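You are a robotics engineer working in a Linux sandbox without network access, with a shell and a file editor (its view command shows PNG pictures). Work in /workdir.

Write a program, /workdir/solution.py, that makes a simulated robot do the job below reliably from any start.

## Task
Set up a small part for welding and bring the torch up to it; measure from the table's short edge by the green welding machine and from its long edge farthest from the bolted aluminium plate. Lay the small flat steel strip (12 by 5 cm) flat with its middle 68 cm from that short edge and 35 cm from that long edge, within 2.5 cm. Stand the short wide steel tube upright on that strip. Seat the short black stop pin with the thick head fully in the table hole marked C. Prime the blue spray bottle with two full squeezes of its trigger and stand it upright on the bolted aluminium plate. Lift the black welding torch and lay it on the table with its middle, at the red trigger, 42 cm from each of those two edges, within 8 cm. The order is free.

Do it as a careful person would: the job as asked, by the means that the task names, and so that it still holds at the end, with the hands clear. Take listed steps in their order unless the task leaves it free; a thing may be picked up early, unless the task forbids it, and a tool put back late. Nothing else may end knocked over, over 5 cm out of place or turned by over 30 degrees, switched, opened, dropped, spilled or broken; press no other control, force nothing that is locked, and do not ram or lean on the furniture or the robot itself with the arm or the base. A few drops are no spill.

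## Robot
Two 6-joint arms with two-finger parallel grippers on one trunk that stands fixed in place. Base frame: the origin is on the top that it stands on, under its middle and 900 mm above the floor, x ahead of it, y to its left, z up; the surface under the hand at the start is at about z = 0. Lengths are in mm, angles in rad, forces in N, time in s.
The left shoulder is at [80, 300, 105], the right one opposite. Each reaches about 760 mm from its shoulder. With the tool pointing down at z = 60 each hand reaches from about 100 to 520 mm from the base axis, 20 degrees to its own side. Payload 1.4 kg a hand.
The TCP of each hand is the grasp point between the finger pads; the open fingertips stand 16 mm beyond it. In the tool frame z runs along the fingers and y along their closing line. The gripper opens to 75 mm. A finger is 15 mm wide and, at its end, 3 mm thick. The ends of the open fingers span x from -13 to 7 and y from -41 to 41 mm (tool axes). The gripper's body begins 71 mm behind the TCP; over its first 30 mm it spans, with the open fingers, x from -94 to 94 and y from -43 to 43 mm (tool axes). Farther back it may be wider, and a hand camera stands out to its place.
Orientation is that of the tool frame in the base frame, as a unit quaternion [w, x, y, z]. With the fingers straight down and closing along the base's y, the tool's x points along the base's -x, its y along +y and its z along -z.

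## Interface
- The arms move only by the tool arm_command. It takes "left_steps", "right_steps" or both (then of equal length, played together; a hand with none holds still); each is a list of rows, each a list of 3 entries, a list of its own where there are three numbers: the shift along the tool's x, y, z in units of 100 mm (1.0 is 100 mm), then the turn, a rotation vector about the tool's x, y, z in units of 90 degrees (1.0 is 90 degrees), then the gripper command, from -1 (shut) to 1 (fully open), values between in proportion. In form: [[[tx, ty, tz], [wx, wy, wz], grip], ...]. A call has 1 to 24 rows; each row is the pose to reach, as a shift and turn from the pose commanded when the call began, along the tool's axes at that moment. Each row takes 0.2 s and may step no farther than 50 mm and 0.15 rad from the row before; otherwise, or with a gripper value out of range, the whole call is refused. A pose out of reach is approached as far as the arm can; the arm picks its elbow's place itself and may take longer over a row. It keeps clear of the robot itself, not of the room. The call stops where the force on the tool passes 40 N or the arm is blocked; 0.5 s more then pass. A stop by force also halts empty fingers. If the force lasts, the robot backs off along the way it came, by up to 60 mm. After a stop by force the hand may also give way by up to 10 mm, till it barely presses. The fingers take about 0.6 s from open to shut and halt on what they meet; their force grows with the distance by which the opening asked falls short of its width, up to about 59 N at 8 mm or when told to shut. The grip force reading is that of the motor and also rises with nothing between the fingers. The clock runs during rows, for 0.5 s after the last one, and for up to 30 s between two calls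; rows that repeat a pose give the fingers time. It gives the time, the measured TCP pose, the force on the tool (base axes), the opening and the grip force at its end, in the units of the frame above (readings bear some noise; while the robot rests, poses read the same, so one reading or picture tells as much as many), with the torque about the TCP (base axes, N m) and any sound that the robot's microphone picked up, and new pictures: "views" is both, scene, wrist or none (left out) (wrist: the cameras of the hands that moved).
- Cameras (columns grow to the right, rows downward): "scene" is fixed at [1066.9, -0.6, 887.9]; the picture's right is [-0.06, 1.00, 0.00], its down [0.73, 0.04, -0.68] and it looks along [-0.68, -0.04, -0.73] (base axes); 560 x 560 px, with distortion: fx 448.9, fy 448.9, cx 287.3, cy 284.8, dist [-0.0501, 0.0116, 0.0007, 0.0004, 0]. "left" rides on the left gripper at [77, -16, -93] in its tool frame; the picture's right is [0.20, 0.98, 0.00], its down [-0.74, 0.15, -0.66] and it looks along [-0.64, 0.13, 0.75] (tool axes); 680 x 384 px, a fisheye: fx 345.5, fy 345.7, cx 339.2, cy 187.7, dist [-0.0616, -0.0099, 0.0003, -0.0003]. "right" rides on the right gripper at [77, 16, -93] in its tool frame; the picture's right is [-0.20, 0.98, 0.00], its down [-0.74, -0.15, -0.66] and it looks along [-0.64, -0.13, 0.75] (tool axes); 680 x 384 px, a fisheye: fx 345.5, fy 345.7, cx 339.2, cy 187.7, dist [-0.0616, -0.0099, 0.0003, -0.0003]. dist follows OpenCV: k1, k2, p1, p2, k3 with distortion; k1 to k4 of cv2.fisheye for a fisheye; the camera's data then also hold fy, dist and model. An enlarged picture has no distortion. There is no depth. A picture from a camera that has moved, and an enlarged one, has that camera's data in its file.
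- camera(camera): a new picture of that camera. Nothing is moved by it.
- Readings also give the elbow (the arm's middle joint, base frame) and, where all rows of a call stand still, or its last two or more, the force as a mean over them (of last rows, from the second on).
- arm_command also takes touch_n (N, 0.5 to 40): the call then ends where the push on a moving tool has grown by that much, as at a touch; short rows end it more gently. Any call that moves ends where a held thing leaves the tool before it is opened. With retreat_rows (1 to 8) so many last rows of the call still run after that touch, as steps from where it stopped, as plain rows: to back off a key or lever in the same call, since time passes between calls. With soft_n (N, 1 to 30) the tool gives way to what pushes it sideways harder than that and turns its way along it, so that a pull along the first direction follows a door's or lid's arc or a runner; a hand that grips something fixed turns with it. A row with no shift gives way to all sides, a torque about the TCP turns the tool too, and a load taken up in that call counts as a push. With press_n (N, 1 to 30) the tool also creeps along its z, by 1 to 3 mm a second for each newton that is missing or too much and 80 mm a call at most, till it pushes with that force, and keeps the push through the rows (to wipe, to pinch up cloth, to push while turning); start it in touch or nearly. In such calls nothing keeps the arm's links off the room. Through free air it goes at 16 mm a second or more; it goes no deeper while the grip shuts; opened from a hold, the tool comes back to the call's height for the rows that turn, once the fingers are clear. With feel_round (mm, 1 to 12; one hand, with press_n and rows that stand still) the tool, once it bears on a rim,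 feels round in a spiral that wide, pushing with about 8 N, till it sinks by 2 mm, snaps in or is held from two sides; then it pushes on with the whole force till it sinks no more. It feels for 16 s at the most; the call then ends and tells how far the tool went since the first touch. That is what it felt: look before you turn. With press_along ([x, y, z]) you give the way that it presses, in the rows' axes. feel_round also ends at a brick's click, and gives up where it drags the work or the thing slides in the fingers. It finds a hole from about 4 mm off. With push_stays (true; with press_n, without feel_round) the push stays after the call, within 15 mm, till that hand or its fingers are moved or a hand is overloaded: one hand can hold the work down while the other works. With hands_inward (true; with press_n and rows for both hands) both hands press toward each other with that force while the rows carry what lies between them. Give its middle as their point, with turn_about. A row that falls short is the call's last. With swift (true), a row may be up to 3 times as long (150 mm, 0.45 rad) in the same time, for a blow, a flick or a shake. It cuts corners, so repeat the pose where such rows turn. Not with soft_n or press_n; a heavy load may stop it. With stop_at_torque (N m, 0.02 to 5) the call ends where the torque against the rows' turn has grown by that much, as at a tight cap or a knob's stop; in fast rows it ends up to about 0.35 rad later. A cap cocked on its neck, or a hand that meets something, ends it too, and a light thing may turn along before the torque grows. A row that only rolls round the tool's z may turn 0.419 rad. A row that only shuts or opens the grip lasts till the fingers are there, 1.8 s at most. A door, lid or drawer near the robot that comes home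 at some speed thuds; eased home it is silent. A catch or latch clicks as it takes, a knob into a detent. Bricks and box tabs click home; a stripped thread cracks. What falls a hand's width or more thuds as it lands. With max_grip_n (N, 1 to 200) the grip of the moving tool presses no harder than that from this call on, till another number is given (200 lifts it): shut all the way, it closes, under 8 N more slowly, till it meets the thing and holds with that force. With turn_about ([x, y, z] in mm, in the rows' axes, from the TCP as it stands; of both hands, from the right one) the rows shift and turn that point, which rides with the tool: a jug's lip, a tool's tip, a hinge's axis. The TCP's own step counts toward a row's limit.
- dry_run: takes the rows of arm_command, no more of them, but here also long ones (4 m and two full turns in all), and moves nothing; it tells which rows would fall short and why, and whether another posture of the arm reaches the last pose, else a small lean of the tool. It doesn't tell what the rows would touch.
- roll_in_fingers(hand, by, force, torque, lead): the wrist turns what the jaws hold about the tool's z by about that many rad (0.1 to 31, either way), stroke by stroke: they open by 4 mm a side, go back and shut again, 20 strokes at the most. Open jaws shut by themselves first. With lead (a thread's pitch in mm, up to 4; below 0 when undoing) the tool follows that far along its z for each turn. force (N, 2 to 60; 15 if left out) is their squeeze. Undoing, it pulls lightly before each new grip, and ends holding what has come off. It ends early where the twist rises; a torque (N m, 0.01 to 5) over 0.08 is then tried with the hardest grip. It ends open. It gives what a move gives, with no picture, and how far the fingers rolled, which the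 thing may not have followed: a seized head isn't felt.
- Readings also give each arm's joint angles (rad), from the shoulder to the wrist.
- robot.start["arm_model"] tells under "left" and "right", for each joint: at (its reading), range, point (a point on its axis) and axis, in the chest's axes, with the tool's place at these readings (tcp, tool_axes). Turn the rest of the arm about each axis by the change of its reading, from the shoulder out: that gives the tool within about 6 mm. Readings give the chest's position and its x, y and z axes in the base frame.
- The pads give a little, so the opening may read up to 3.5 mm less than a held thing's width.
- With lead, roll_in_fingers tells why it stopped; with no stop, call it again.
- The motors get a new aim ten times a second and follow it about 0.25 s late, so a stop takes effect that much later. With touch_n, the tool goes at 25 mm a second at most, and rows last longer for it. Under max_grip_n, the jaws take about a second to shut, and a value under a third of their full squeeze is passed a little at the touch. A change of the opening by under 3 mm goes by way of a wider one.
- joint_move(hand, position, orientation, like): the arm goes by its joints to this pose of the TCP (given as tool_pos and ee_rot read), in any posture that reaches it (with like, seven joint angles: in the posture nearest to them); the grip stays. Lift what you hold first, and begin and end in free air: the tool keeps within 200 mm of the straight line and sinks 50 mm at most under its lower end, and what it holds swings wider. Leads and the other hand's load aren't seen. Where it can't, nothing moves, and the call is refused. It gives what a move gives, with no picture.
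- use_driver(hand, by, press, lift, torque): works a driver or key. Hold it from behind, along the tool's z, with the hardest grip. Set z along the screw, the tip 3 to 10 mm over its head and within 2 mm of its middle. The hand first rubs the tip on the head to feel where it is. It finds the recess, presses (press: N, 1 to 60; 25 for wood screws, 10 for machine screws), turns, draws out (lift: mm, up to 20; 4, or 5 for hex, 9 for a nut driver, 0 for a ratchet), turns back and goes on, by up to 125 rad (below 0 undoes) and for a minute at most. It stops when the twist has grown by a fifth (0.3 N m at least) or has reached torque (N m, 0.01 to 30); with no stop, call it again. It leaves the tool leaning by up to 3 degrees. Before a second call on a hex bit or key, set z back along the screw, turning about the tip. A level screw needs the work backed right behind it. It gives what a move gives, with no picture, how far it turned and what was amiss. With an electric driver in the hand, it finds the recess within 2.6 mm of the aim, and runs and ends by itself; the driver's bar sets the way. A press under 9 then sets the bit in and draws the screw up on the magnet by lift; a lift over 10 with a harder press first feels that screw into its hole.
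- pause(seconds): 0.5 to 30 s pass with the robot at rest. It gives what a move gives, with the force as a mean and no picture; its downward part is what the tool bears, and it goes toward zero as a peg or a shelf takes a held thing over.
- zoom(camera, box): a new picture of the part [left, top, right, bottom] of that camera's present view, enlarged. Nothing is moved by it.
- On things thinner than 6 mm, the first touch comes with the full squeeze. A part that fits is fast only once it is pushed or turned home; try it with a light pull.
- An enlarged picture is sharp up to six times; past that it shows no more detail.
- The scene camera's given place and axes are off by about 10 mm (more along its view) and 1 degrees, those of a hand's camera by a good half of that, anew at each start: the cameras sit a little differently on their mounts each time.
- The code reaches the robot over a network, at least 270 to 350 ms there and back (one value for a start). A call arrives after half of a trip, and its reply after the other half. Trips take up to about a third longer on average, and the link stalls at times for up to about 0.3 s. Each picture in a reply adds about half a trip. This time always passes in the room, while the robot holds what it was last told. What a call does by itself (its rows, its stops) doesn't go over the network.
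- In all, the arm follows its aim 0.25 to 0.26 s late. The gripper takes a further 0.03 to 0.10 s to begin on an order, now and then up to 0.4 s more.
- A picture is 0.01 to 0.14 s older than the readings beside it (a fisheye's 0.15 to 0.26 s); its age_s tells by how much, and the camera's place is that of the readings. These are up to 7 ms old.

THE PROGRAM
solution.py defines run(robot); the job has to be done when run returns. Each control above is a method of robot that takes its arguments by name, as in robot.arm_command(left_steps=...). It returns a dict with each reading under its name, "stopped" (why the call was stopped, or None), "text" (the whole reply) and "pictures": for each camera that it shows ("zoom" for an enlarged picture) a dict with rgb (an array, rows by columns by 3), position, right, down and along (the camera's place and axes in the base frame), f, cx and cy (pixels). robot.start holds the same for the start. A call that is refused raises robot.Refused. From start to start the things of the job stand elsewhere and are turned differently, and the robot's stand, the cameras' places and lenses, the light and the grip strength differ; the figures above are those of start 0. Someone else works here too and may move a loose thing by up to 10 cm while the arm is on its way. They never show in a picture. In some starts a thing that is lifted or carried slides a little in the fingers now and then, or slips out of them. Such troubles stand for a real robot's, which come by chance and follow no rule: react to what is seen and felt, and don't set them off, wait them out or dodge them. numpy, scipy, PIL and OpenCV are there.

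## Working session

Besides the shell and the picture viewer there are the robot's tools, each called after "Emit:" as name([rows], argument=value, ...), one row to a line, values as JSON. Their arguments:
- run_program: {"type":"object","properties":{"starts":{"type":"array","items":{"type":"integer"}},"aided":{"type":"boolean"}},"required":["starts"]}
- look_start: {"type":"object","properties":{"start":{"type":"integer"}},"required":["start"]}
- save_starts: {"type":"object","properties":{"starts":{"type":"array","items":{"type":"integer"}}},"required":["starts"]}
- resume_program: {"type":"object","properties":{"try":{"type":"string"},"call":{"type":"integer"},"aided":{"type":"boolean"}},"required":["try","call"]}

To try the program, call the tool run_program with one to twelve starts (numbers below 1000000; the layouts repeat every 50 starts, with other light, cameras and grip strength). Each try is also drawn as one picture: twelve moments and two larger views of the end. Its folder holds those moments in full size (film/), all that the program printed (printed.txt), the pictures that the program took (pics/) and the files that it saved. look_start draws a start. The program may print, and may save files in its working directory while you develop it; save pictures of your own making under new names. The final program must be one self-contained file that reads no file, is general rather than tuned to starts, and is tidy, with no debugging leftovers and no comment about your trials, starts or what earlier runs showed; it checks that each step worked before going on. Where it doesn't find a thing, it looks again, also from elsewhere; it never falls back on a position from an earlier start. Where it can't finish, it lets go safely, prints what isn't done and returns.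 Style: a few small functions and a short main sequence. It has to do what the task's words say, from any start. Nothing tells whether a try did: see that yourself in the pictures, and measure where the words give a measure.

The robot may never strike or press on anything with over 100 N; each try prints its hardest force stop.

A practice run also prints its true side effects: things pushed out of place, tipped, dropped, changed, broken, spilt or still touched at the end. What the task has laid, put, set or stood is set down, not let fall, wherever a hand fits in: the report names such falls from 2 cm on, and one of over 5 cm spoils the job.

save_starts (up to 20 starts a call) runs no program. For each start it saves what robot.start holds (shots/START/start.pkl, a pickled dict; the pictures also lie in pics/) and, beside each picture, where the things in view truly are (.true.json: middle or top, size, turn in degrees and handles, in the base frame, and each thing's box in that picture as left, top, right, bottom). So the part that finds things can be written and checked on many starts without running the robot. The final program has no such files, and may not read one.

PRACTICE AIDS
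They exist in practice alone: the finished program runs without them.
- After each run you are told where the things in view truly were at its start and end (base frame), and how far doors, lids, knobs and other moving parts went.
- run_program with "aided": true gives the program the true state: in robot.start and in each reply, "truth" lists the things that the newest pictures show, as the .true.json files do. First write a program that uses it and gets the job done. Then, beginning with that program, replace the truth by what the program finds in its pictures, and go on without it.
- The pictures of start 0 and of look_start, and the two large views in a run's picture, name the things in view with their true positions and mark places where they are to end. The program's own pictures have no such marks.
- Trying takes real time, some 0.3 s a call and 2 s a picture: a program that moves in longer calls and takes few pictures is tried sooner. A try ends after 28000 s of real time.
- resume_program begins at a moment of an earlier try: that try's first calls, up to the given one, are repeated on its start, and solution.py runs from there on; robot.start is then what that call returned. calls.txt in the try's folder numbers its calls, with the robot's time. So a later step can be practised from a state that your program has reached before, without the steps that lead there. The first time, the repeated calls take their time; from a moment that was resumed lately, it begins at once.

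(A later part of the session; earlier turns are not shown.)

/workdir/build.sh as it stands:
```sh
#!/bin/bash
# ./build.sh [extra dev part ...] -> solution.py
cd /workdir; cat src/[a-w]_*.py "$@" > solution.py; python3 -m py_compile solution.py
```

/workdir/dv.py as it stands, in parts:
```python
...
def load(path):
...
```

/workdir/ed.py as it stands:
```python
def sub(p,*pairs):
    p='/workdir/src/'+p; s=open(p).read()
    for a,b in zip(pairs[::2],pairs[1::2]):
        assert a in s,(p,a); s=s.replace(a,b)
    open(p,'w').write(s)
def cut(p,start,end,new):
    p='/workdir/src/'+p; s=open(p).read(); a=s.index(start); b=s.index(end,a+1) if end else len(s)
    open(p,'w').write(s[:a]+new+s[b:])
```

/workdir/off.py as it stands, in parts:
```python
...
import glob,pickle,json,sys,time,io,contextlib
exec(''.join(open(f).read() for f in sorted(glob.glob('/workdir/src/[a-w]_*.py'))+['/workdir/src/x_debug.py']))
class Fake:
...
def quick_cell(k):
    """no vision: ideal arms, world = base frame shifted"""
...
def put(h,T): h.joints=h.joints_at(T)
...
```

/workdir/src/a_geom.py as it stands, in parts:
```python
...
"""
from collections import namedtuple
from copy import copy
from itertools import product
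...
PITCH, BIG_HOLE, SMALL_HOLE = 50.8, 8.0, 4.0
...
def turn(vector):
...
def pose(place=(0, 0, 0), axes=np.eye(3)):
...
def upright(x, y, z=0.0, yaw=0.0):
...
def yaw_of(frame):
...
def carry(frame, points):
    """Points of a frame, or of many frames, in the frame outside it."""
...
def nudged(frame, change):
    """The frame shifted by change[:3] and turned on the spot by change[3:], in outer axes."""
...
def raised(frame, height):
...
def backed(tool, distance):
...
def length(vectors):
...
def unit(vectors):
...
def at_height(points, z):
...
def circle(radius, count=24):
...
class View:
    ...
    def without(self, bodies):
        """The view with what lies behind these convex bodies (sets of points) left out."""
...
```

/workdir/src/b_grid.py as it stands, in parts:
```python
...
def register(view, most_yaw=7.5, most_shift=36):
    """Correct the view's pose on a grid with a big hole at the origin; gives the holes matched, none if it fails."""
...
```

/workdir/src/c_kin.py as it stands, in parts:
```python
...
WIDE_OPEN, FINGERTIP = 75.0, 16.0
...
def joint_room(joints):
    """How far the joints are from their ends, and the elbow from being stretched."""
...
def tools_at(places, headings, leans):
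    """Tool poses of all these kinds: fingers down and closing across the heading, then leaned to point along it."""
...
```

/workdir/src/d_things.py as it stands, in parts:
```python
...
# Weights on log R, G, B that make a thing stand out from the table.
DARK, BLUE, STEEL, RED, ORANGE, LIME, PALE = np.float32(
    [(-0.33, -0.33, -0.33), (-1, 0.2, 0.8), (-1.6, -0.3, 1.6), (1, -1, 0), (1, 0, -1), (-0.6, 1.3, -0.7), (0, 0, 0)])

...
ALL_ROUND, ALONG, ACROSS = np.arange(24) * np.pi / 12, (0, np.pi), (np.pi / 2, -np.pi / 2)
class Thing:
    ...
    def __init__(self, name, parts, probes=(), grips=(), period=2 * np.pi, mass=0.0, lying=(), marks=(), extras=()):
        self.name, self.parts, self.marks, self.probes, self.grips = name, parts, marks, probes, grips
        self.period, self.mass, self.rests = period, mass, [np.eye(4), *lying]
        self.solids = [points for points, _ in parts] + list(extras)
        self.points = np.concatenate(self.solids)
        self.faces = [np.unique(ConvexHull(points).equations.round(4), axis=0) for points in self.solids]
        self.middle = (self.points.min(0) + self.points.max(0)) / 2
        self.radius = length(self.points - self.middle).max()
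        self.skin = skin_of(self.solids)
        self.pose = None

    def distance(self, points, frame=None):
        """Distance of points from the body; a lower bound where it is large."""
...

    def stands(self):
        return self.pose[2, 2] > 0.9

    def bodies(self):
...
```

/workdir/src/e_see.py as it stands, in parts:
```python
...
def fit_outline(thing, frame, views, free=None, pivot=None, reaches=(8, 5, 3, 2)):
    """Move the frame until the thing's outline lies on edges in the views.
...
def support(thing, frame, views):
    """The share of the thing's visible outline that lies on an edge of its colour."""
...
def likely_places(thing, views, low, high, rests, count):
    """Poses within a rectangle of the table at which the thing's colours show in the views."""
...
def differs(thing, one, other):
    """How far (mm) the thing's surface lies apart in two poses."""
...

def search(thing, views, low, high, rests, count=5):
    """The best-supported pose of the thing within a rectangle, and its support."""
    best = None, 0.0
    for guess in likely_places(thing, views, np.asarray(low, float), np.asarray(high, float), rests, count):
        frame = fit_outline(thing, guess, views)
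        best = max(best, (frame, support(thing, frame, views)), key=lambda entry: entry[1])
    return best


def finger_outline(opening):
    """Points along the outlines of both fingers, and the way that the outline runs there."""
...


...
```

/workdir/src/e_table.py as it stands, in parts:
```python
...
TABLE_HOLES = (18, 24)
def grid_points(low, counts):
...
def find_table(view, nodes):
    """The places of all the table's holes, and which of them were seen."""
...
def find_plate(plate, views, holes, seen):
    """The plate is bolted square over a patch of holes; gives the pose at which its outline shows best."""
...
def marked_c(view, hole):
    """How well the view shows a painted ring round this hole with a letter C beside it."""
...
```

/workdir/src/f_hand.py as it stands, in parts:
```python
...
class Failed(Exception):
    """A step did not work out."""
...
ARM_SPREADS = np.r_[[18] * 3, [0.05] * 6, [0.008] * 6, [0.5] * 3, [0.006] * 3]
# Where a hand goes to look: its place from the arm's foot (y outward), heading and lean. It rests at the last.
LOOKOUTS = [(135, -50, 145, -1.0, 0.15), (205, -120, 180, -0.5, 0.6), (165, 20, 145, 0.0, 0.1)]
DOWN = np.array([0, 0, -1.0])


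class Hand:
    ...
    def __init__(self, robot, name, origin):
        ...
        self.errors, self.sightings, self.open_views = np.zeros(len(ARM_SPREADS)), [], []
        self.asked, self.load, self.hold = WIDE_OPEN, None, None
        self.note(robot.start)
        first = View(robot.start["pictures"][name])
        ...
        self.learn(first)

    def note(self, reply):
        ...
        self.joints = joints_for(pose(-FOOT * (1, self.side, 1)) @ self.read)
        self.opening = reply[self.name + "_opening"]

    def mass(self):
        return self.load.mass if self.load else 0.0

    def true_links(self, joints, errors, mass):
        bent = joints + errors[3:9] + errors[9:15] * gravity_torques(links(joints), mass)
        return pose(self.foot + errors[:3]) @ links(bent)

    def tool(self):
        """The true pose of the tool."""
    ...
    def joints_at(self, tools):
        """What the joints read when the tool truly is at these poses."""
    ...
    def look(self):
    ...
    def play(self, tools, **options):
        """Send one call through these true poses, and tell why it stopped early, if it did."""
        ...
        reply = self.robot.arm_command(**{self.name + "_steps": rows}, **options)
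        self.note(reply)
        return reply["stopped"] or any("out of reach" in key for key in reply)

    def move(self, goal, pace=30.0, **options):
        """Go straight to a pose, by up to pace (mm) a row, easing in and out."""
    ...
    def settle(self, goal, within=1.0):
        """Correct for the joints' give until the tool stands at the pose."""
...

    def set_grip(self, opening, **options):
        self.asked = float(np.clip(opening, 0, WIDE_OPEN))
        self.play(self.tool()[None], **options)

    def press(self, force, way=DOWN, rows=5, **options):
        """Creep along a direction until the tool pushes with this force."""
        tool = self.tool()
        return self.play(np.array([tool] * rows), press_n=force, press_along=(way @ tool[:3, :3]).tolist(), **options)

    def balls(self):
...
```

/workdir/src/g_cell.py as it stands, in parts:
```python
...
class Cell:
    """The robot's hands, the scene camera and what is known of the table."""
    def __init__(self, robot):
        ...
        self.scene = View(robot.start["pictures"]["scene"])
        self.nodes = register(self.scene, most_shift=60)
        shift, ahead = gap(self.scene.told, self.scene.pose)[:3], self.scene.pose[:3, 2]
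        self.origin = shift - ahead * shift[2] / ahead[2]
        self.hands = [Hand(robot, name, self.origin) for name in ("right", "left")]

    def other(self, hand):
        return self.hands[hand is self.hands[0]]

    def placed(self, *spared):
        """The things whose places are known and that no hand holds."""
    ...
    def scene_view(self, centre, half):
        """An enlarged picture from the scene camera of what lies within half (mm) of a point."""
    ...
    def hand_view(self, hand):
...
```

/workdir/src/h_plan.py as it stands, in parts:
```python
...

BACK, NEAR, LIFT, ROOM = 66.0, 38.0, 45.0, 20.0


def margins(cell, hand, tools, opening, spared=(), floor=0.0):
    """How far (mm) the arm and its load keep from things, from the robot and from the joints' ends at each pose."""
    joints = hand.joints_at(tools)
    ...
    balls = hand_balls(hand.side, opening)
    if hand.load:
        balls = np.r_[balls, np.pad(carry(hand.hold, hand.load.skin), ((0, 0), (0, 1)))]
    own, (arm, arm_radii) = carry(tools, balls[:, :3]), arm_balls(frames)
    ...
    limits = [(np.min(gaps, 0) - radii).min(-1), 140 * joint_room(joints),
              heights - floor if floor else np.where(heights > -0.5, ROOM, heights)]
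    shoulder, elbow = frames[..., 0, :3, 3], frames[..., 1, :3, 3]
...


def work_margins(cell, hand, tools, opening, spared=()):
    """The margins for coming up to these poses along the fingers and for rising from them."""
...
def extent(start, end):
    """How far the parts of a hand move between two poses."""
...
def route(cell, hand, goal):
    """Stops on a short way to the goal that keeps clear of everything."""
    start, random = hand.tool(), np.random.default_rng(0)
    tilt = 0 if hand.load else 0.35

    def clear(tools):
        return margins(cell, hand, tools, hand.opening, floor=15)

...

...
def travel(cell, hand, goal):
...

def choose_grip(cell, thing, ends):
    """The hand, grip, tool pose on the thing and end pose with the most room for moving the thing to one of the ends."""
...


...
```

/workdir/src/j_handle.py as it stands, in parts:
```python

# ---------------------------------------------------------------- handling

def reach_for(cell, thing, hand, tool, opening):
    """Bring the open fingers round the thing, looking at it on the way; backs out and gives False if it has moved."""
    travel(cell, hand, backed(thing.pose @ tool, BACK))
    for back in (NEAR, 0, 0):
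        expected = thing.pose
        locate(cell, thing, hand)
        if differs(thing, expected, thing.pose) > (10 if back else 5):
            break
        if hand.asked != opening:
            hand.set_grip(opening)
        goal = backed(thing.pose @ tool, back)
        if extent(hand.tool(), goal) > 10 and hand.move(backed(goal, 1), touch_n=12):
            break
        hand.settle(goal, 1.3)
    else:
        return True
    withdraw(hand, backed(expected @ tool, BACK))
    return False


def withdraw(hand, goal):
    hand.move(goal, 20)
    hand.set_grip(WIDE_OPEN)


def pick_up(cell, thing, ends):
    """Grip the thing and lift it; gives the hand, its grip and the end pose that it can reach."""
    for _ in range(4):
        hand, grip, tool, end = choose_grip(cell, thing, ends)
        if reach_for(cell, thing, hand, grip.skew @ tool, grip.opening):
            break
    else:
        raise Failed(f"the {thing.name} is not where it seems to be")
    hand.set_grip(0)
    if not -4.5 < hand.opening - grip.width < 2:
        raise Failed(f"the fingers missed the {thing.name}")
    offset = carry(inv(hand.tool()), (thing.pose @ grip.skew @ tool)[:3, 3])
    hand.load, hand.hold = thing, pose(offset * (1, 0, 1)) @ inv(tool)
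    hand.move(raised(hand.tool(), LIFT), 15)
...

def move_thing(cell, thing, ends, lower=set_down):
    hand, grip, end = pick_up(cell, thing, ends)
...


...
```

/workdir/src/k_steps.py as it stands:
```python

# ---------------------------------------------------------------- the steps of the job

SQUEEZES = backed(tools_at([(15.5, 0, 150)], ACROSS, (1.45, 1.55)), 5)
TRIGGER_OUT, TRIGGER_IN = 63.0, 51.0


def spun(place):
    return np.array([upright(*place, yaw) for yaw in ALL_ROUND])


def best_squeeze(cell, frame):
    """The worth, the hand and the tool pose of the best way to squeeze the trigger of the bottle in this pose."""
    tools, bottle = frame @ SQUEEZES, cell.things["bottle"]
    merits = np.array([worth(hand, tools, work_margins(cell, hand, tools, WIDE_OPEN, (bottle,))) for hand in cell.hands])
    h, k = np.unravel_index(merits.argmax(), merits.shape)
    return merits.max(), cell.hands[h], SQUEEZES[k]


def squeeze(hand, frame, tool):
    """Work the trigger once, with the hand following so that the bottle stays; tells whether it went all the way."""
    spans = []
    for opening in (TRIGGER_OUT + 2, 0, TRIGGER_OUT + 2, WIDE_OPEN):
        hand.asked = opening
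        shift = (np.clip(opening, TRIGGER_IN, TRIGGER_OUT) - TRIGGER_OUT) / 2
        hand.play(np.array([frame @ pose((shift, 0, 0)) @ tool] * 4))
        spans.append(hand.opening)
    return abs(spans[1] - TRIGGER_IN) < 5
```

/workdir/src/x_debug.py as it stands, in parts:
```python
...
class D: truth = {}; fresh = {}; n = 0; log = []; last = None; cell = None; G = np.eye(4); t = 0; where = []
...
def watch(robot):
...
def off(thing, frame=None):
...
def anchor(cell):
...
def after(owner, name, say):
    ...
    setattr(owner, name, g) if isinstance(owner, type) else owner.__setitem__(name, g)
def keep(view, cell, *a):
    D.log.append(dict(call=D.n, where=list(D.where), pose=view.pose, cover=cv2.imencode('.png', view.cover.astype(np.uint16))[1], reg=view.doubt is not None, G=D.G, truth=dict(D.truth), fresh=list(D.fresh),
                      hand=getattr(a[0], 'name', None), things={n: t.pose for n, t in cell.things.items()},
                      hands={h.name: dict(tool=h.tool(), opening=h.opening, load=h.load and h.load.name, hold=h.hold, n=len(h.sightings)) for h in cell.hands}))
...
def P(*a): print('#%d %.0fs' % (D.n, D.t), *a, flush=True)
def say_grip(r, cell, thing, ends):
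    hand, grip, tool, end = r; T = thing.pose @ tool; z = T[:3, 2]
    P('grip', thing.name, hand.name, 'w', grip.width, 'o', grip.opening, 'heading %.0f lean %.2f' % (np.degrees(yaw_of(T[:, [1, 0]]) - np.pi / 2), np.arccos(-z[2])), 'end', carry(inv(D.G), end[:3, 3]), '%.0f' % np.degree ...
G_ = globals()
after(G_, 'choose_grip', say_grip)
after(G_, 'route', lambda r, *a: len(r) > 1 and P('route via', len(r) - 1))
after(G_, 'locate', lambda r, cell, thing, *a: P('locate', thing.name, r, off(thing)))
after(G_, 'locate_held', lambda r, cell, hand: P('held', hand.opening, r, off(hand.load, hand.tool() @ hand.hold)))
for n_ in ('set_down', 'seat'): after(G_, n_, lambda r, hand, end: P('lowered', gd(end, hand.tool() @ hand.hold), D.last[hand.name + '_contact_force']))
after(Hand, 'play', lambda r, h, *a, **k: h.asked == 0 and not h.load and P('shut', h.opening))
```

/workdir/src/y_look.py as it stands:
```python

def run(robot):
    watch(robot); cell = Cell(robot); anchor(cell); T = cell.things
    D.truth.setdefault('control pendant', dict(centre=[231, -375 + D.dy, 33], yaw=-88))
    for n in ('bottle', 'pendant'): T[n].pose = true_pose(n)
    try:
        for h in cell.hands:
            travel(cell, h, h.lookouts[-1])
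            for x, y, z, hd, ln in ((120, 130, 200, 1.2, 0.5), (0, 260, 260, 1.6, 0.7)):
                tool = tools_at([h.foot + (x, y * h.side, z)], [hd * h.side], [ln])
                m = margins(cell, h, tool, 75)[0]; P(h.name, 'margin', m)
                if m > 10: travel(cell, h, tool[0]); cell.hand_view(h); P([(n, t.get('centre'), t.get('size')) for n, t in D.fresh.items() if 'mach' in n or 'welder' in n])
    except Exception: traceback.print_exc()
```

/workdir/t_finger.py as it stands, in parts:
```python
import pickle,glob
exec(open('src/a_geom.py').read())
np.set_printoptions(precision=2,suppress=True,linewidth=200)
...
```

```bash
cd /workdir && mkdir -p old && cp -r src old/src_ctx3 && python3 - <<'E'
from ed import *
cut('e_see.py','def search(','def finger_outline','')
sub('d_things.py','''        self.pose = None
''','''        self.flat = np.ptp(self.points[:, 2]) < 15
        self.pose, self.was_lifted = None, False
''','''    def stands(self):
        return self.pose[2, 2] > 0.9
''','''    def top(self):
        return carry(self.pose, self.points)[:, 2].max()

    def stands(self):
        return self.pose is not None and self.pose[2, 2] > 0.9
''','''DARK, BLUE, STEEL, RED, ORANGE, LIME, PALE = np.float32(
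    [(-0.33, -0.33, -0.33), (-1, 0.2, 0.8), (-1.6, -0.3, 1.6), (1, -1, 0), (1, 0, -1), (-0.6, 1.3, -0.7), (0, 0, 0)])''',
'''DARK, BLUE, STEEL, RED, ORANGE, GREEN, PALE = np.float32(
    [(-0.33, -0.33, -0.33), (-1, 0.2, 0.8), (-1.6, -0.3, 1.6), (1, -1, 0), (1, 0, -1), (-0.6, 1.3, -0.7), (0, 0, 0)])''','(LIME,','(GREEN,')
sub('f_hand.py','''# Where a hand goes to look: its place from the arm's foot (y outward), heading and lean. It rests at the last.
LOOKOUTS = [(135, -50, 145, -1.0, 0.15), (205, -120, 180, -0.5, 0.6), (165, 20, 145, 0.0, 0.1)]
''','''# Where a hand looks from: its place from the arm's foot (y outward), heading and lean.
# The first is for the room beyond the table's end, and it rests at the last.
LOOKOUTS = [(120, 130, 200, 1.2, 0.5), (135, -50, 145, -1.0, 0.15), (205, -120, 180, -0.5, 0.6), (165, 20, 145, 0.0, 0.1)]
''','''        self.asked, self.load, self.hold = WIDE_OPEN, None, None
''','''        self.asked, self.clicks, self.resting = WIDE_OPEN, 0, False
        self.load = self.grip = self.hold = None
''','''        self.opening = reply[self.name + "_opening"]
''','''        self.opening = reply[self.name + "_opening"]
        self.clicks += "click" in str(reply.get("heard"))

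    def holds(self):
        return self.load is not None and self.opening > self.grip.width - 8

    def held(self):
        """The pose of the load."""
        return self.tool() @ self.hold
''','''        self.note(reply)
        return''','''        self.note(reply)
        self.resting = False
        return''','''    def press(self, force, way=DOWN, rows=5, **options):
        """Creep along a direction until the tool pushes with this force."""
        tool = self.tool()
        return self.play(np.array([tool] * rows), press_n=force, press_along=(way @ tool[:3, :3]).tolist(), **options)
''','''    def press(self, force, rows):
        """Creep down until the tool pushes with this force."""
        tool = self.tool()
        self.play(np.array([tool] * rows), press_n=force, press_along=(-tool[2, :3]).tolist())
''','''DOWN = np.array([0, 0, -1.0])
''','','''    def set_grip(self, opening, **options):
        self.asked = float(np.clip(opening, 0, WIDE_OPEN))
        self.play(self.tool()[None], **options)''','''    def set_grip(self, opening):
        self.asked = float(np.clip(opening, 0, WIDE_OPEN))
        self.play(self.tool()[None])''')
sub('g_cell.py','''        self.nodes = register(self.scene, most_shift=60)
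''','''        nodes = register(self.scene, most_shift=60)
        self.holes, self.seen = find_table(self.scene, nodes)
''','''for name in ("right", "left")]
''','''for name in ("right", "left")]
        self.hole_c, self.welder_side, self.squeezes = None, None, 0
        self.random = np.random.default_rng(0)
''')
sub('h_plan.py','BACK, NEAR, LIFT, ROOM = 66.0, 38.0, 45.0, 20.0','BACK, NEAR, LIFT, HOVER, ROOM = 66.0, 38.0, 40.0, 30.0, 20.0',
'''def margins(cell, hand, tools, opening, spared=(), floor=0.0):
    """How far (mm) the arm and its load keep from things, from the robot and from the joints' ends at each pose."""''',
'''def margins(cell, hand, tools, opening, spared=(), under_way=False):
    """How far (mm) the arm keeps from things, from the robot and from the joints' ends at each pose.

    Under way, its load and the table count too.
    """''','    if hand.load:\n        balls','    if hand.load and under_way:\n        balls',
'heights - floor if floor else','heights - 15 if under_way else','floor=15','under_way=True',
'''    start, random = hand.tool(), np.random.default_rng(0)
    tilt = 0 if hand.load else 0.35
''','''    start, random = hand.tool(), cell.random
    tilt = 0 if hand.load else 0.35
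''')
cut('h_plan.py','def choose_grip(',None,'''def vantage(cell, hand, lookout):
    """A pose with room for the hand near the lookout, another one each time; None if there is none."""
    spreads = np.linspace(0.3, 2.5, 60)[:, None] * (20, 20, 8, 0, 0, 0.2)
    tools = nudged(lookout, cell.random.normal(size=spreads.shape) * spreads)
    return next(iter(tools[margins(cell, hand, tools, hand.opening, under_way=True) > 12]), None)


def visit(cell, hand, lookout):
    """Go to a lookout; tells whether there was room."""
    tool = vantage(cell, hand, lookout)
    if tool is not None:
        travel(cell, hand, tool)
    return tool is not None


def rest(cell, *hands):
    for hand in hands or cell.hands:
        hand.resting = hand.resting or visit(cell, hand, hand.lookouts[-1])


def worth(hand, tools, margin):
    """How good these poses are to work in: roomy, with the joints far from their ends."""
    ease = np.minimum(joint_room(hand.joints_at(tools)), 0.5) - 0.5
    return np.where(margin > 3, np.minimum(margin, ROOM) + 12 * ease, -np.inf)


def room_at(cell, thing, ends):
    """How far the thing would be from the others, but for those that it rests on, in each of these poses."""
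    points = carry(ends, thing.skin)
    others = [other for other in cell.placed(thing) if other.top() > points[..., 2].min() + 1]
    return np.min([other.distance(points).min(-1) for other in others] + [np.full(len(ends), 999)], 0)


def end_worths(cell, hand, thing, tool, opening, ends):
    """How well each of the ends suits a hand that holds the thing with this tool pose on it."""
    puts = ends @ tool
    margin = np.minimum(work_margins(cell, hand, puts, opening, (thing,)), room_at(cell, thing, ends) - 4)
    return worth(hand, puts, margin) - extent(thing.pose @ tool, puts) / 100


def choose_grip(cell, thing, ends):
    """The hand, the grip and the tool pose on the thing with the most room for moving it to one of the ends, or None."""
    options = []
    for hand, grip in product(cell.hands, thing.grips):
        tools = grip.tools[joint_room(hand.joints_at(thing.pose @ grip.skew @ grip.tools)) > 0.05]
        if len(tools):
            picks = thing.pose @ grip.skew @ tools
            merit = worth(hand, picks, work_margins(cell, hand, picks, grip.opening)) - grip.cost
            merit -= extent(hand.tool(), picks) / 100
            options += [(merit[k], hand, grip, tools[k]) for k in np.nonzero(np.isfinite(merit))[0]]
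    best = -np.inf, None
    for merit, hand, grip, tool in sorted(options, key=lambda option: -option[0]):
        if merit + ROOM > best[0]:
            total = merit + end_worths(cell, hand, thing, tool, grip.opening, ends).max()
            best = max(best, (total, (hand, grip, tool)), key=lambda entry: entry[0])
    return best[1]
''')
open('src/i_find.py','w').write('''

# ---------------------------------------------------------------- keeping track of the things

SURE, LEAST = 0.6, 0.45
# What the hands can reach, from the robot's origin: as a rectangle, and as squares (middle, half size) to enlarge.
WORK_AREA = np.array([(110, -480), (560, 330)])
OVERVIEW = [((320, -220, 50), 230), ((340, 130, 20), 210), ((590, -30, 30), 240)]
TALL, LOW = ("bottle", "pendant"), ("torch", "pin", "strip", "tube")


def ground(cell, thing, frame):
    """The height of what lies under the middle of the thing in this pose."""
    below = at_height(carry(frame, thing.middle), 3)[None]
    return max([0.0] + [other.top() for other in cell.placed(thing) if other.flat and other.distance(below)[0] < 0])


def unhidden(cell, thing, views):
    bodies = [body for other in cell.placed(thing) if not other.flat for body in other.bodies()]
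    return [view.without(bodies) for view in views]


def search(cell, thing, views, area, rests):
    """The support and the pose of the best match for the thing within a rectangle."""
    guesses = [raised(guess, ground(cell, thing, guess)) for guess in likely_places(thing, views, *area, rests, 8)]
    frames = [fit_outline(thing, guess, views, reaches=(8 + 6 * (thing.radius > 150), 8, 5, 3, 2)) for guess in guesses]
    return max([(0.0, None)] + [(support(thing, frame, views), frame) for frame in frames], key=lambda entry: entry[0])


def spot(cell, thing, views, everywhere=False):
    """Find the thing in the views: where it was, else round about, standing or toppled. Tells whether it was found."""
    views, best, corners = unhidden(cell, thing, views), (0.0, None), []
    if thing.pose is not None:
        frame = fit_outline(thing, thing.pose, views)
        best = support(thing, frame, views) + 0.05, frame
        corners += [thing.place()[:2] - 190, thing.place()[:2] + 190]
    if everywhere or thing.pose is None:
        corners += list(cell.origin[:2] + WORK_AREA)
    for rests in (thing.rests[:1], thing.rests[1:]):
        if rests and best[0] < SURE:
            best = max(best, search(cell, thing, views, (np.min(corners, 0), np.max(corners, 0)), rests), key=lambda entry: entry[0])
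    if best[0] >= LEAST:
        thing.pose = best[1]
    return best[0] >= LEAST


def locate(cell, thing, hand):
    """Look at the thing from the hand and from the scene camera; gives how far it is from where it was thought to be."""
    expected = thing.pose
    if not spot(cell, thing, [cell.hand_view(hand), cell.scene_view(thing.place(), thing.radius + 110)]):
        raise Failed(f"the {thing.name} is not where it was")
    return differs(thing, expected, thing.pose)


def locate_held(cell, hand):
    """See how the load sits in the fingers now; gives the pictures."""
    thing = hand.load
    if not hand.holds():
        raise Failed(f"the {thing.name} slipped out")
    views = [cell.hand_view(hand), cell.scene_view(carry(hand.held(), thing.middle), thing.radius + 70)]
    tool, clear = hand.tool(), unhidden(cell, thing, views)
    in_tool_axes = np.kron(np.eye(2), tool[:3, :3].T)
    free, best = np.diag([3, 1.5, 3, 0.02, 0.08, 0.02]) @ in_tool_axes, (LEAST - 0.1, hand.held())
    for x, z, swing in product((0, 9, -9), (0, 9), (0, 0.2, -0.2)):
        if best[0] < SURE:
            pivot = nudged(tool, (x, 0, z, 0, swing, 0) @ in_tool_axes)
            frame = fit_outline(thing, pivot @ hand.hold, clear, free, pivot)
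            best = max(best, (support(thing, frame, clear) + 0.05 * (x == z == swing), frame), key=lambda entry: entry[0])
    hand.hold = inv(tool) @ best[1]
    return [view.without([carry(hand.held(), points) for points in thing.solids]) for view in views]


def find_hole_c(cell, views):
    """The big hole within reach that is marked C, or None while the mark doesn't show."""
    holes = cell.holes[np.round(cell.holes.sum(2) / PITCH) % 2 == 0]
    holes = holes[(np.clip(holes[:, :2], *(cell.origin[:2] + WORK_AREA)) == holes[:, :2]).all(1)]
    scores = [max(marked_c(view, hole) for view in views) for hole in holes]
    return holes[np.argmax(scores)] if max(scores) > 0.7 else None


def find_welder(cell):
    """The side (1 is left) on which the green machine stands beyond the table, or None if the pictures don't tell."""
    green = {}
    for hand in cell.hands:
        if visit(cell, hand, hand.lookouts[0]):
            colours = cv2.GaussianBlur(hand.look().log, (0, 0), 2) - hand.open_views[0].table_colour
            green[hand.side] = np.mean(colours @ GREEN > 0.07)
        rest(cell, hand)
    return next((side for side in green if green[side] > 0.01 + 2 * green.get(-side, 0)), None)


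def survey(cell):
    """Look over the table from the scene camera and from both hands, and find all that is on it."""
    things = cell.things
    for _ in range(1 if all(hand.resting for hand in cell.hands) else 2):
        views = [cell.scene_view(cell.origin + middle, half) for middle, half in OVERVIEW]
        for name in TALL:
            spot(cell, things[name], views, True)
        rest(cell)
    for hand in cell.hands:
        views += [cell.hand_view(hand) for lookout in hand.lookouts[:0:-1] if visit(cell, hand, lookout)]
        rest(cell, hand)
    if things["plate"].pose is None:
        things["plate"].pose = find_plate(things["plate"], unhidden(cell, things["plate"], views), cell.holes, cell.seen)
    for name in TALL + LOW:
        if not spot(cell, things[name], views, True):
            things[name].pose = None
    if cell.hole_c is None:
        cell.hole_c = find_hole_c(cell, unhidden(cell, things["plate"], views))
    if cell.welder_side is None:
        cell.welder_side = find_welder(cell)


def measured(cell, from_short, from_long):
    """The point at these distances from the short edge by the welding machine and the long edge far from the plate."""
    middle, half = cell.holes.mean((0, 1)), np.array(TABLE_HOLES) * PITCH / 2
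    sides = np.sign(middle[0] - cell.things["plate"].place()[0]), cell.welder_side
    return middle + (*(sides * (half - (from_long, from_short))), 0)
''')
open('src/j_handle.py','w').write('''

# ---------------------------------------------------------------- handling

STRIP_PLACE, TORCH_PLACE = (680, 350), (420, 420)


def take_bearing(cell, hand, goal):
    """A level hand's camera sees no holes: learn the arm's errors near such a goal with the hand rolled on its side."""
    tools = np.array([raised(backed(goal, back), rise) @ pose(axes=turn((0, 0, roll)))
                      for back, rise, roll in product((30, 60, 100), (0, -40), (-1.6, 1.6))])
    tools = tools[margins(cell, hand, tools, hand.opening, under_way=True) > 12]
    if goal[2, 2] > -0.6 and len(tools):
        travel(cell, hand, tools[extent(goal, tools).argmin()])
        cell.hand_view(hand)


def reach_for(cell, thing, hand, tool, opening):
    """Bring the open fingers round the thing, looking at it on the way; backs out and gives False if it has moved."""
    rest(cell, cell.other(hand))
    take_bearing(cell, hand, backed(thing.pose @ tool, BACK))
    travel(cell, hand, backed(thing.pose @ tool, BACK))
    for back, leeway in ((NEAR, 12), (0, 8), (0, 5)):
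        if locate(cell, thing, hand) > leeway:
            break
        if hand.asked != opening:
            hand.set_grip(opening)
        goal = backed(thing.pose @ tool, back)
        if extent(hand.tool(), goal) > 10 and all(hand.move(backed(goal, 1), touch_n=12) for _ in range(2)):
            break
        hand.settle(goal, 1.3)
    else:
        return True
    withdraw(hand, BACK - {12: BACK, 8: NEAR}.get(leeway, 0))
    return False


def withdraw(hand, distance=BACK):
    hand.move(backed(hand.tool(), distance), 20)
    hand.set_grip(WIDE_OPEN)


def pick_up(cell, thing, ends):
    """Grip the thing in a way that also suits one of the ends, first making room if need be; gives the hand."""
    for _ in range(5):
        choice = choose_grip(cell, thing, ends)
        if choice is None:
            make_room(cell, thing, ends)
        elif reach_for(cell, thing, choice[0], choice[1].skew @ choice[2], choice[1].opening):
            return take_hold(thing, *choice)
    raise Failed(f"no hand got to the {thing.name}")


def take_hold(thing, hand, grip, tool):
    hand.set_grip(0)
    if not -5 < hand.opening - grip.width < 2.5:
        raise Failed(f"the fingers missed the {thing.name}")
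    offset = carry(inv(hand.tool()), (thing.pose @ grip.skew @ tool)[:3, 3])
    hand.load, hand.grip, hand.hold = thing, grip, pose(offset * (1, 0, 1)) @ inv(tool)
    return hand


def lift(cell, hand, height=LIFT):
    """Raise the load straight up to this height above what it stood on."""
    bottom = carry(hand.held(), hand.load.points)[:, 2].min() - ground(cell, hand.load, hand.held())
    if bottom < height - 10:
        hand.move(raised(hand.tool(), height - bottom), 15)
        locate_held(cell, hand)
        hand.load.was_lifted = True


def set_down(cell, hand, end):
    hand.settle(raised(end, 7) @ inv(hand.hold), 1.5)
    hand.press(5, 9)
    if hand.held()[2, 3] > end[2, 3] + 6:
        raise Failed(f"something is in the way under the {hand.load.name}")


def let_go(hand, height):
    """Open the fingers from a load that stands at this height, and draw them back."""
    thing, frame = hand.load, hand.held()
    thing.pose, hand.load = upright(*frame[:2, 3], height, yaw_of(frame)), None
    hand.set_grip(hand.grip.opening)
    withdraw(hand)


def put_down(cell, hand, ends, lower=set_down):
    """Carry the load to the end that suits its hold best, see that the place is as it was, and leave it there."""
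    thing = hand.load
    lift(cell, hand)
    merits = end_worths(cell, hand, thing, inv(hand.hold), hand.grip.opening, ends)
    if merits.max() == -np.inf:
        raise Failed(f"the {thing.name} can't be put down as it is held")
    end = ends[merits.argmax()]
    travel(cell, hand, raised(end, HOVER - min(end[2, 3], 0)) @ inv(hand.hold))
    views = locate_held(cell, hand)
    for other in cell.placed(cell.things["plate"]):
        if other.distance(end[None, :3, 3])[0] < 30:
            spot(cell, other, views)
    if room_at(cell, thing, end[None])[0] < 2 or abs(ground(cell, thing, end) - max(end[2, 3], 0)) > 1:
        raise Failed(f"the place for the {thing.name} has changed")
    lower(cell, hand, end)
    let_go(hand, end[2, 3])
    locate(cell, thing, hand)


def move_thing(cell, thing, ends, lower=set_down):
    put_down(cell, pick_up(cell, thing, ends), ends, lower)


def spun(place):
    return np.array([upright(*place, yaw) for yaw in ALL_ROUND])


def parking(cell, thing):
    """Poses on free spots of the table near the thing, out of the way of the job."""
    spots = cell.holes.reshape(-1, 3) + (PITCH / 2, PITCH / 2, 0)
    spots = spots[(abs(spots - cell.origin - (290, 0, 0)) < (150, 330, 1)).all(1)]
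    for place, clear in ((measured(cell, *STRIP_PLACE), 130), (cell.hole_c, 80)):
        spots = spots if place is None else spots[length(spots - place) > clear]
    room = room_at(cell, thing, pose(spots) @ upright(0, 0, 0, yaw_of(thing.pose)))
    costs = length(spots - thing.place()) - 10 * np.minimum(room, 70)
    return np.concatenate([spun(spot)[::2] for spot in spots[np.argsort(costs)[:6]]])


def make_room(cell, thing, ends):
    """Move aside what keeps the hands from the thing or from its place; if nothing does, move the thing to where there is more room."""
    loose = [other for other in cell.placed(thing) if other.name in ("tube", "pin", "strip")]
    for other in sorted(loose, key=lambda other: other.radius):
        frame, other.pose = other.pose, None
        helps = choose_grip(cell, thing, ends)
        other.pose = frame
        if helps and choose_grip(cell, other, parking(cell, other)):
            return move_thing(cell, other, parking(cell, other))
    if not choose_grip(cell, thing, parking(cell, thing)):
        raise Failed(f"no hand can move the {thing.name} from where it is")
    return move_thing(cell, thing, parking(cell, thing))


def make_safe(cell):
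    """After a mishap: set down what a hand still holds, and get the fingers clear."""
    for hand in cell.hands:
        if hand.holds():
            with suppress(Failed, cell.robot.Refused):
                put_down(cell, hand, parking(cell, hand.load))
        if hand.holds():
            hand.press(5, 24)
            let_go(hand, ground(cell, hand.load, hand.held()))
        elif not hand.resting:
            if hand.load:
                hand.load.pose, hand.load = upright(*hand.held()[:2, 3], 0, yaw_of(hand.held())), None
            if hand.asked == 0:
                hand.set_grip(hand.opening + 20)
            withdraw(hand)
''')
open('src/k_steps.py','w').write('''

# ---------------------------------------------------------------- the steps of the job

SQUEEZES = backed(tools_at([(15.5, 0, 150)], ACROSS, (1.45, 1.55)), 5)
TRIGGER_OUT, TRIGGER_IN = 63.0, 51.0
PIN_DEPTH = 22.0
PECKS = np.r_[np.zeros((2, 2)), circle(1.7, 6), circle(3.3, 10)]
TORCH_TRIGGER = (58, -20, 0)


def best_squeeze(cell, frame):
    """The worth, the hand and the tool pose of the best way to squeeze the trigger of the bottle in this pose."""
    tools, bottle = frame @ SQUEEZES, cell.things["bottle"]
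    merits = np.array([worth(hand, tools, work_margins(cell, hand, tools, WIDE_OPEN, (bottle,))) for hand in cell.hands])
    h, k = np.unravel_index(merits.argmax(), merits.shape)
    return merits.max(), cell.hands[h], SQUEEZES[k]


def squeeze(hand, frame, tool):
    """Work the trigger once, with the hand following so that the bottle stays; tells whether the pump was heard."""
    clicks = hand.clicks
    for opening in (TRIGGER_OUT + 2, 0, TRIGGER_OUT + 2, WIDE_OPEN):
        hand.asked = opening
        shift = (np.clip(opening, TRIGGER_IN, TRIGGER_OUT) - TRIGGER_OUT) / 2
        hand.play(np.array([frame @ pose((shift, 0, 0)) @ tool] * 4))
    return hand.clicks > clicks


def seat(cell, hand, end):
    """Try the pin's tip on the hole, and round about it, until it sinks; then press it home."""
    for count, shift in enumerate(PECKS):
        above = pose((*shift, PIN_DEPTH + 5)) @ end
        hand.settle(above @ inv(hand.hold), 0.7)
        if count % 6 < 2:
            locate_held(cell, hand)
            hand.settle(above @ inv(hand.hold), 0.7)
        hand.press(6, 7)
        if hand.held()[2, 3] < -6:
            break
    else:
        raise Failed("the pin did not find its hole")
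    hand.press(15, 10)
    if hand.held()[2, 3] > 2.5 - PIN_DEPTH:
        locate_held(cell, hand)
    if hand.held()[2, 3] > 2.5 - PIN_DEPTH:
        raise Failed("the pin did not go home")


def stand_bottle(cell, bottle):
    middle = cell.things["plate"].place()
    ends = spun(at_height(middle + 15 * unit(cell.hands[0].foot - middle), cell.things["plate"].top()))
    merits = np.array([best_squeeze(cell, end)[0] for end in ends])
    move_thing(cell, bottle, ends[merits >= merits.max() - 3])


def prime_bottle(cell, bottle):
    if not bottle_stands(cell, bottle) or best_squeeze(cell, bottle.pose)[0] < 8:
        stand_bottle(cell, bottle)
        rest(cell)
    for _ in range(3):
        merit, hand, tool = best_squeeze(cell, bottle.pose)
        if merit > 0 and reach_for(cell, bottle, hand, tool, WIDE_OPEN):
            break
    else:
        raise Failed("no hand got to the trigger")
    while cell.squeezes < 2 and squeeze(hand, bottle.pose, tool):
        cell.squeezes += 1
        locate(cell, bottle, hand)
        hand.settle(bottle.pose @ tool, 1.3)
    withdraw(hand)
    locate(cell, bottle, hand)


def lay_strip(cell, strip):
    tube = cell.things["tube"]
    if tube.pose is not None and ground(cell, tube, tube.pose) > 0 and strip.distance(tube.place()[None])[0] < 25:
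        move_thing(cell, tube, parking(cell, tube))
    move_thing(cell, strip, spun(measured(cell, *STRIP_PLACE)))


def stand_tube(cell, tube):
    strip = cell.things["strip"]
    if not strip_lies(cell, strip):
        raise Failed("the strip is not in its place")
    move_thing(cell, tube, spun(at_height(strip.place(), strip.top())))


def seat_pin(cell, pin):
    if cell.hole_c is None:
        survey(cell)
    if cell.hole_c is None or pin.pose is None:
        raise Failed("hole C or the pin is not to be seen")
    move_thing(cell, pin, spun(at_height(cell.hole_c, -PIN_DEPTH)), seat)


def lay_torch(cell, torch):
    ends = [upright(*measured(cell, *TORCH_PLACE), yaw_of(torch.pose) + swing) for swing in (0, -0.2, 0.2)]
    ends = np.array(ends) @ inv(pose(TORCH_TRIGGER))
    hand = pick_up(cell, torch, ends)
    lift(cell, hand, 60)
    put_down(cell, hand, ends)


def bottle_stands(cell, bottle):
    plate = cell.things["plate"]
    return bottle.stands() and abs(bottle.place() - plate.place())[:2].max() < 60


def bottle_primed(cell, _):
    return cell.squeezes >= 2


def strip_lies(cell, strip):
    return strip.stands() and length(strip.pose[:3, 3] - measured(cell, *STRIP_PLACE)) < 14


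def tube_stands(cell, tube):
    strip = cell.things["strip"]
    return tube.stands() and strip.stands() and (abs(carry(inv(strip.pose), tube.place())[:2]) < (35, 9)).all()


def pin_seated(cell, pin):
    return pin.stands() and cell.hole_c is not None and length(pin.pose[:3, 3] - at_height(cell.hole_c, -PIN_DEPTH)) < 4


def torch_lies(cell, torch):
    return torch.was_lifted and torch.stands() and length(carry(torch.pose, TORCH_TRIGGER) - measured(cell, *TORCH_PLACE)) < 50


Step = namedtuple("Step", "words thing work done")
STEPS = [Step("stand the bottle on the plate", "bottle", stand_bottle, bottle_stands),
         Step("prime the bottle", "bottle", prime_bottle, bottle_primed),
         Step("lay the strip in its place", "strip", lay_strip, strip_lies),
         Step("stand the tube on the strip", "tube", stand_tube, tube_stands),
         Step("seat the pin in hole C", "pin", seat_pin, pin_seated),
         Step("lay the torch in its place", "torch", lay_torch, torch_lies)]
MOST_TRIES, MOST_ROUNDS = 6, 14


def is_done(cell, step):
    return cell.measurable() and step.done(cell, cell.things[step.thing])


def carry_out(cell, step):
    thing = cell.things[step.thing]
    if thing.pose is None or not cell.measurable():
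        raise Failed(f"the {thing.name} or its place is not to be seen")
    step.work(cell, thing)
    rest(cell)
    if not is_done(cell, step):
        raise Failed(f"the try to {step.words} did not work out")
''')
open('src/l_run.py','w').write('''

def run(robot):
    cell, tries = Cell(robot), Counter()
    for _ in range(MOST_ROUNDS):
        try:
            survey(cell)
            steps = [step for step in STEPS if not is_done(cell, step) and tries[step] < MOST_TRIES]
            if not steps:
                break
            for step in steps:
                tries[step] += 1
                carry_out(cell, step)
        except (Failed, robot.Refused) as trouble:
            print("Looking again:", trouble)
            make_safe(cell)
    for step in STEPS:
        print("Done:" if is_done(cell, step) else "NOT done:", step.words)
''')
sub('a_geom.py','from collections import namedtuple\n','from collections import Counter, namedtuple\nfrom contextlib import suppress\n')
sub('g_cell.py','''    def other(self, hand):''','''    def measurable(self):
        """Whether the landmarks that the job is measured from have been found."""
        return self.welder_side is not None and self.things["plate"].pose is not None

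    def other(self, hand):''')
cut('x_debug.py','def say_grip',None,'''def say_grip(r, cell, thing, ends):
    if r is None: return P('grip', thing.name, 'NONE')
    hand, grip, tool = r; T = thing.pose @ tool; z = T[:3, 2]; m = end_worths(cell, hand, thing, tool, grip.opening, ends); end = ends[m.argmax()]
    P('grip', thing.name, hand.name, 'w', grip.width, 'o', grip.opening, 'heading %.0f lean %.2f' % (np.degrees(yaw_of(T[:, [1, 0]]) - np.pi / 2), np.arccos(-z[2])),
      'margin %.0f' % work_margins(cell, hand, (thing.pose @ grip.skew @ tool)[None], grip.opening)[0], 'end', carry(inv(D.G), end[:3, 3]), '%.0f worth %.0f' % (np.degrees(yaw_of(end)), m.max()))
def say_spot(r, cell, thing, views, *a):
    P(D.where[-1:], thing.name, 'found' if r else 'LOST', '' if thing.pose is None else '%.2f %s%s' % (support(thing, thing.pose, unhidden(cell, thing, views)), off(thing), '' if thing.stands() else ' LYING'), 'searched' * D.searched); D.searched = 0
def say_held(r, cell, hand):
    h = inv(hand.hold); P('held', hand.load.name, hand.opening, '%.2f' % support(hand.load, hand.held(), D.views[-2:]), off(hand.load, hand.held()), 'est tilt %.1f' % np.degrees(np.arccos(min(1, hand.held()[2, 2]))), 'tcp', h[:3, 3])
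def say_survey(r, cell):
    P('survey: plate', off(cell.things['plate']), 'C', None if cell.hole_c is None else carry(inv(D.G), cell.hole_c) - (331.8, -187.4 + D.dy, 0), 'welder', cell.welder_side,
      cell.measurable() and carry(inv(D.G), measured(cell, *STRIP_PLACE)) - (250, -80 + D.dy, 0), 'cpu %.0f' % time.process_time())
G_ = globals(); D.searched = 0; D.views = []; D.dy = 0
after(G_, 'choose_grip', say_grip)
after(G_, 'route', lambda r, *a: len(r) > 1 and P('route via', len(r) - 1))
after(G_, 'search', lambda *a: setattr(D, 'searched', 1))
after(G_, 'spot', say_spot); after(G_, 'locate_held', say_held); after(G_, 'survey', say_survey)
for n_ in ('locate', 'put_down', 'take_bearing', 'find_welder'): after(G_, n_, lambda *a, **k: None)
after(G_, 'squeeze', lambda r, *a: P('squeeze', r))
after(Hand, 'press', lambda r, h, f, *a: P('pressed', f, h.load and carry(inv(D.G), h.held()[:3, 3]), D.last[h.name + '_contact_force']))
after(Hand, 'play', lambda r, h, *a, **k: h.asked == 0 and not h.load and P('shut', h.opening))
def say_look(v, h):
    D.views.append(v)
    if 'find_welder' in D.where:
        c = (cv2.GaussianBlur(v.log, (0, 0), 2) - h.open_views[0].table_colour) @ GREEN; P('green', h.name, np.array([100 * np.mean(c > t) for t in (.03, .05, .07, .1, .15)]))
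    if 'take_bearing' in D.where: P('bearing', v.doubt is not None)
after(Hand, 'look', say_look)
after(Cell, '__init__', lambda r, cell, robot: anchor(cell))
''')
sub('x_debug.py','def keep(view, cell, *a):\n','def keep(view, cell, *a):\n    D.views = D.views[-3:] + [view]\n')
sub('x_debug.py','    D.views.append(v)\n','')
sub('i_find.py','cv2.GaussianBlur(hand.look().log','cv2.GaussianBlur(cell.hand_view(hand).log')
open('src/y_run.py','w').write('''

real_run = run
def run(robot):
    watch(robot)
    try: real_run(robot)
    except Exception: traceback.print_exc()
    P('END cpu %.0f' % time.process_time()); print((' ' * 150 + '\\n') * 40)
''')
E
./build.sh src/x_debug.py src/y_run.py && cat > t_plan.py <<'E'
from off import *
G_['P']=lambda *a:None
for k in [int(a) for a in sys.argv[1:]] or range(30):
    c=quick_cell(k); T=c.things; c.random=np.random.default_rng(0); c.welder_side=1; c.hole_c=np.array([331.8,-187.4+D.dy,0]); c.holes=grid_points(np.array([-74.6,574.6+D.dy-23*PITCH]),TABLE_HOLES)
    out=[]; t0=time.time()
    def goto(c,h,g):
        w=route(c,h,g); out.append('r%d'%len(w) if len(w)>1 else ''); put(h,g)
    G_['travel']=goto
    def rest_(c,*hs):
        for h in hs or c.hands: goto(c,h,h.lookouts[-1])
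    def mv(c,th,ends,lower=None):
        for _ in range(3):
            ch=choose_grip(c,th,ends)
            if ch: break
            out.append('ROOM('); make_room(c,th,ends); out.append(')')
        h,g,tool=ch; m=end_worths(c,h,th,tool,g.opening,ends); e=ends[m.argmax()]
        out.append('%s %s%d m%.0f w%.0f'%(th.name,h.name[0],g.opening,work_margins(c,h,(th.pose@g.skew@tool)[None],g.opening)[0],m.max()))
        goto(c,h,backed(th.pose@g.skew@tool,BACK)); put(h,raised(th.pose@tool,LIFT)); h.load,h.hold,o=th,inv(tool),h.opening; h.opening=g.width
        goto(c,h,raised(e,HOVER-min(e[2,3],0))@tool); h.load=None; h.opening=o; th.pose=e; put(h,backed(e@tool,BACK)); rest_(c)
    G_['move_thing']=mv; G_['pick_up']=mv; G_['lift']=G_['put_down']=lambda *a:None
    try:
        rest_(c)
        for s in STEPS:
            if s.work is prime_bottle:
                m,h,tool=best_squeeze(c,T['bottle'].pose); out.append('sq%s%.0f'%(h.name[0],m))
            else: s.work(c,T[s.thing])
    except Failed as e: out.append('FAILED '+str(e))
    print(k,'%.0fs'%(time.time()-t0),' '.join(o for o in out if o),flush=True)
E
python3 t_plan.py 0 1 13
```

```text
0 6s bottle r75 m11 w17 sql20 strip r70 m10 w10 r2 tube r64 m13 w6 r2 pin r56 m16 w18 r2 torch l70 m17 w19 r2
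1 6s r2 bottle r75 m20 w17 sqr18 strip r70 m10 w10 r2 tube r64 m13 w6 r2 pin r56 m16 w18 r2 torch l70 m17 w19 r2
13 9s r2 bottle r75 m18 w12 r2 r2 sql20 strip r70 m5 w10 r2 tube r64 m13 w6 r2 pin r56 m16 w18 r2 torch l70 m17 w19 r2
```

```bash
cd /workdir && python3 - <<'E'
from ed import *
sub('j_handle.py','''    travel(cell, hand, backed(thing.pose @ tool, BACK))
    for back''','''    travel(cell, hand, backed(thing.pose @ tool, BACK))
    entry = hand.tool()
    for back''','''    withdraw(hand, BACK - {12: BACK, 8: NEAR}.get(leeway, 0))
''','''    withdraw(hand, entry)
''','''def withdraw(hand, distance=BACK):
    hand.move(backed(hand.tool(), distance), 20)
''','''def withdraw(hand, goal=None):
    hand.move(backed(hand.tool(), BACK) if goal is None else goal, 20)
''')
E
./build.sh src/x_debug.py src/y_run.py; export OMP_NUM_THREADS=1; (python3 t_plan.py $(seq 2 15) > /tmp/a.txt 2>&1 &  python3 t_plan.py $(seq 16 29) > /tmp/b.txt 2>&1; wait); cat /tmp/a.txt /tmp/b.txt
```

```text
2 6s bottle r75 m20 w17 sql20 strip r70 m10 w10 r2 tube r64 m4 w6 r2 pin r56 m16 w18 r2 torch l70 m17 w19 r2
3 8s bottle r75 m14 w16 sql20 strip r70 m10 w10 r2 tube r64 m13 w6 r2 pin r56 m16 w18 r2 torch l70 m17 w19 r2
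4 8s r3 bottle r75 m20 w16 sqr18 strip r70 m10 w10 r2 tube r64 m13 w6 r2 pin r56 m16 w18 r2 torch l70 m17 w19 r2
5 9s r2 bottle l75 m18 w17 sqr20 strip r70 m10 w2 tube r64 m13 w6 pin r56 m16 w18 r2 torch l70 m17 w19 r2
6 7s bottle r75 m20 w17 sqr19 strip r70 m5 w10 r2 tube r64 m13 w6 r2 pin r56 m16 w18 r2 torch l70 m17 w19 r2
7 8s r2 bottle r75 m10 w17 r3 sql18 strip r70 m10 w10 r2 tube r64 m13 w6 r2 pin r56 m16 w18 r2 torch l70 m17 w19 r2
8 8s r2 bottle r75 m10 w17 r2 r3 sql18 strip r70 m10 w10 r2 tube r64 m13 w6 r2 pin r56 m16 w18 r2 torch l70 m17 w19 r2
9 8s r3 bottle r75 m20 w17 sql20 strip r70 m10 w10 r2 tube r64 m13 w6 pin r56 m16 w18 r2 torch l70 m17 w19 r2
10 10s bottle l75 m20 w18 sqr20 strip r70 m10 w10 r2 tube r64 m13 w6 r2 pin r56 m16 w18 r2 torch l70 m17 w19 r2
11 9s bottle r75 m20 w18 sqr19 strip r70 m10 w10 r2 tube r64 m13 w6 r2 pin r56 m16 w18 r2 torch l70 m17 w19 r2
12 12s bottle r75 m6 w15 r3 r2 sql18 strip r70 m10 w6 r2 tube r64 m13 w6 r2 pin r56 m16 w18 r2 torch l70 m17 w19 r2
13 11s r2 bottle r75 m18 w12 r2 r2 sql20 strip r70 m5 w10 r2 tube r64 m13 w6 r2 pin r56 m16 w18 r2 torch l70 m17 w19 r2
14 12s r2 bottle r75 m20 w17 sql20 strip r70 m10 w10 r2 tube r64 m13 w6 r2 pin r56 m16 w18 r2 torch l70 m17 w19 r2
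15 9s r2 bottle r75 m11 w15 sql18 strip r70 m6 w10 r2 tube r64 m13 w6 r2 pin r56 m16 w18 r2 torch l70 m17 w19 r2
16 6s r2 bottle r75 m10 w17 r2 sql20 strip r70 m10 w10 r2 tube r64 m7 w5 r2 pin r56 m16 w18 r2 torch l70 m17 w19 r2
17 10s bottle r75 m10 w18 r2 r2 sql18 strip l70 m10 w11 r2 r3 r2 tube r64 m13 w6 r2 pin r56 m16 w18 r2 torch l70 m17 w19 r2
18 7s r2 bottle r75 m19 w12 r2 r2 sql20 strip r70 m5 w10 r2 tube r64 m13 w6 r2 pin r56 m16 w18 r2 torch l70 m17 w19 r2
19 7s bottle r75 m20 w18 sql20 strip r70 m10 w10 r2 tube r64 m13 w6 r2 pin r56 m16 w18 r2 torch l70 m17 w19 r2
20 7s bottle r75 m10 w17 r2 r2 sql18 strip r70 m10 w3 r2 r3 tube r64 m13 w6 r2 pin r56 m16 w18 r2 torch l70 m17 w19 r2
21 8s r2 bottle r75 m20 w17 sql20 strip r70 m5 w10 r2 r2 tube r64 m13 w6 r2 pin r56 m16 w18 r2 torch l70 m17 w19 r2
22 7s r2 bottle r75 m10 w17 sql20 strip r70 m10 w10 r2 tube r64 m13 w6 pin r56 m16 w18 r2 torch l70 m17 w19 r2
23 4s r3 bottle r48 m6 w17 r2 sqr20 strip r70 m10 w10 r2 ROOM( FAILED no hand can move the tube from where it is
24 9s bottle l75 m20 w17 sqr20 strip r70 m5 w10 r2 r2 tube r64 m13 w6 r2 pin r56 m16 w18 r2 torch l70 m17 w19 r2
25 13s r3 bottle r75 m10 w17 r2 r2 sql20 strip r70 m4 w10 r2 r2 tube r64 m13 w6 r2 pin r56 m16 w18 r2 torch l70 m17 w19 r2
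26 8s r3 bottle r75 m20 w17 sql20 strip r70 m10 w9 r2 tube r64 m13 w6 r2 pin r56 m16 w18 r2 torch l70 m17 w19 r2
27 11s r2 bottle r75 m20 w17 r2 sqr19 strip r70 m10 w10 r2 tube r64 m13 w6 r2 pin r56 m16 w18 r2 torch l70 m17 w19 r2
28 11s bottle r75 m10 w17 r3 sql20 strip r70 m10 w2 r2 tube r64 m13 w6 r2 pin r56 m16 w18 r2 torch l70 m17 w19 r2
29 10s bottle r75 m20 w17 sqr19 strip r70 m10 w10 r2 tube r64 m13 w5 r2 pin r56 m16 w18 r2 torch l70 m17 w19 r2
```

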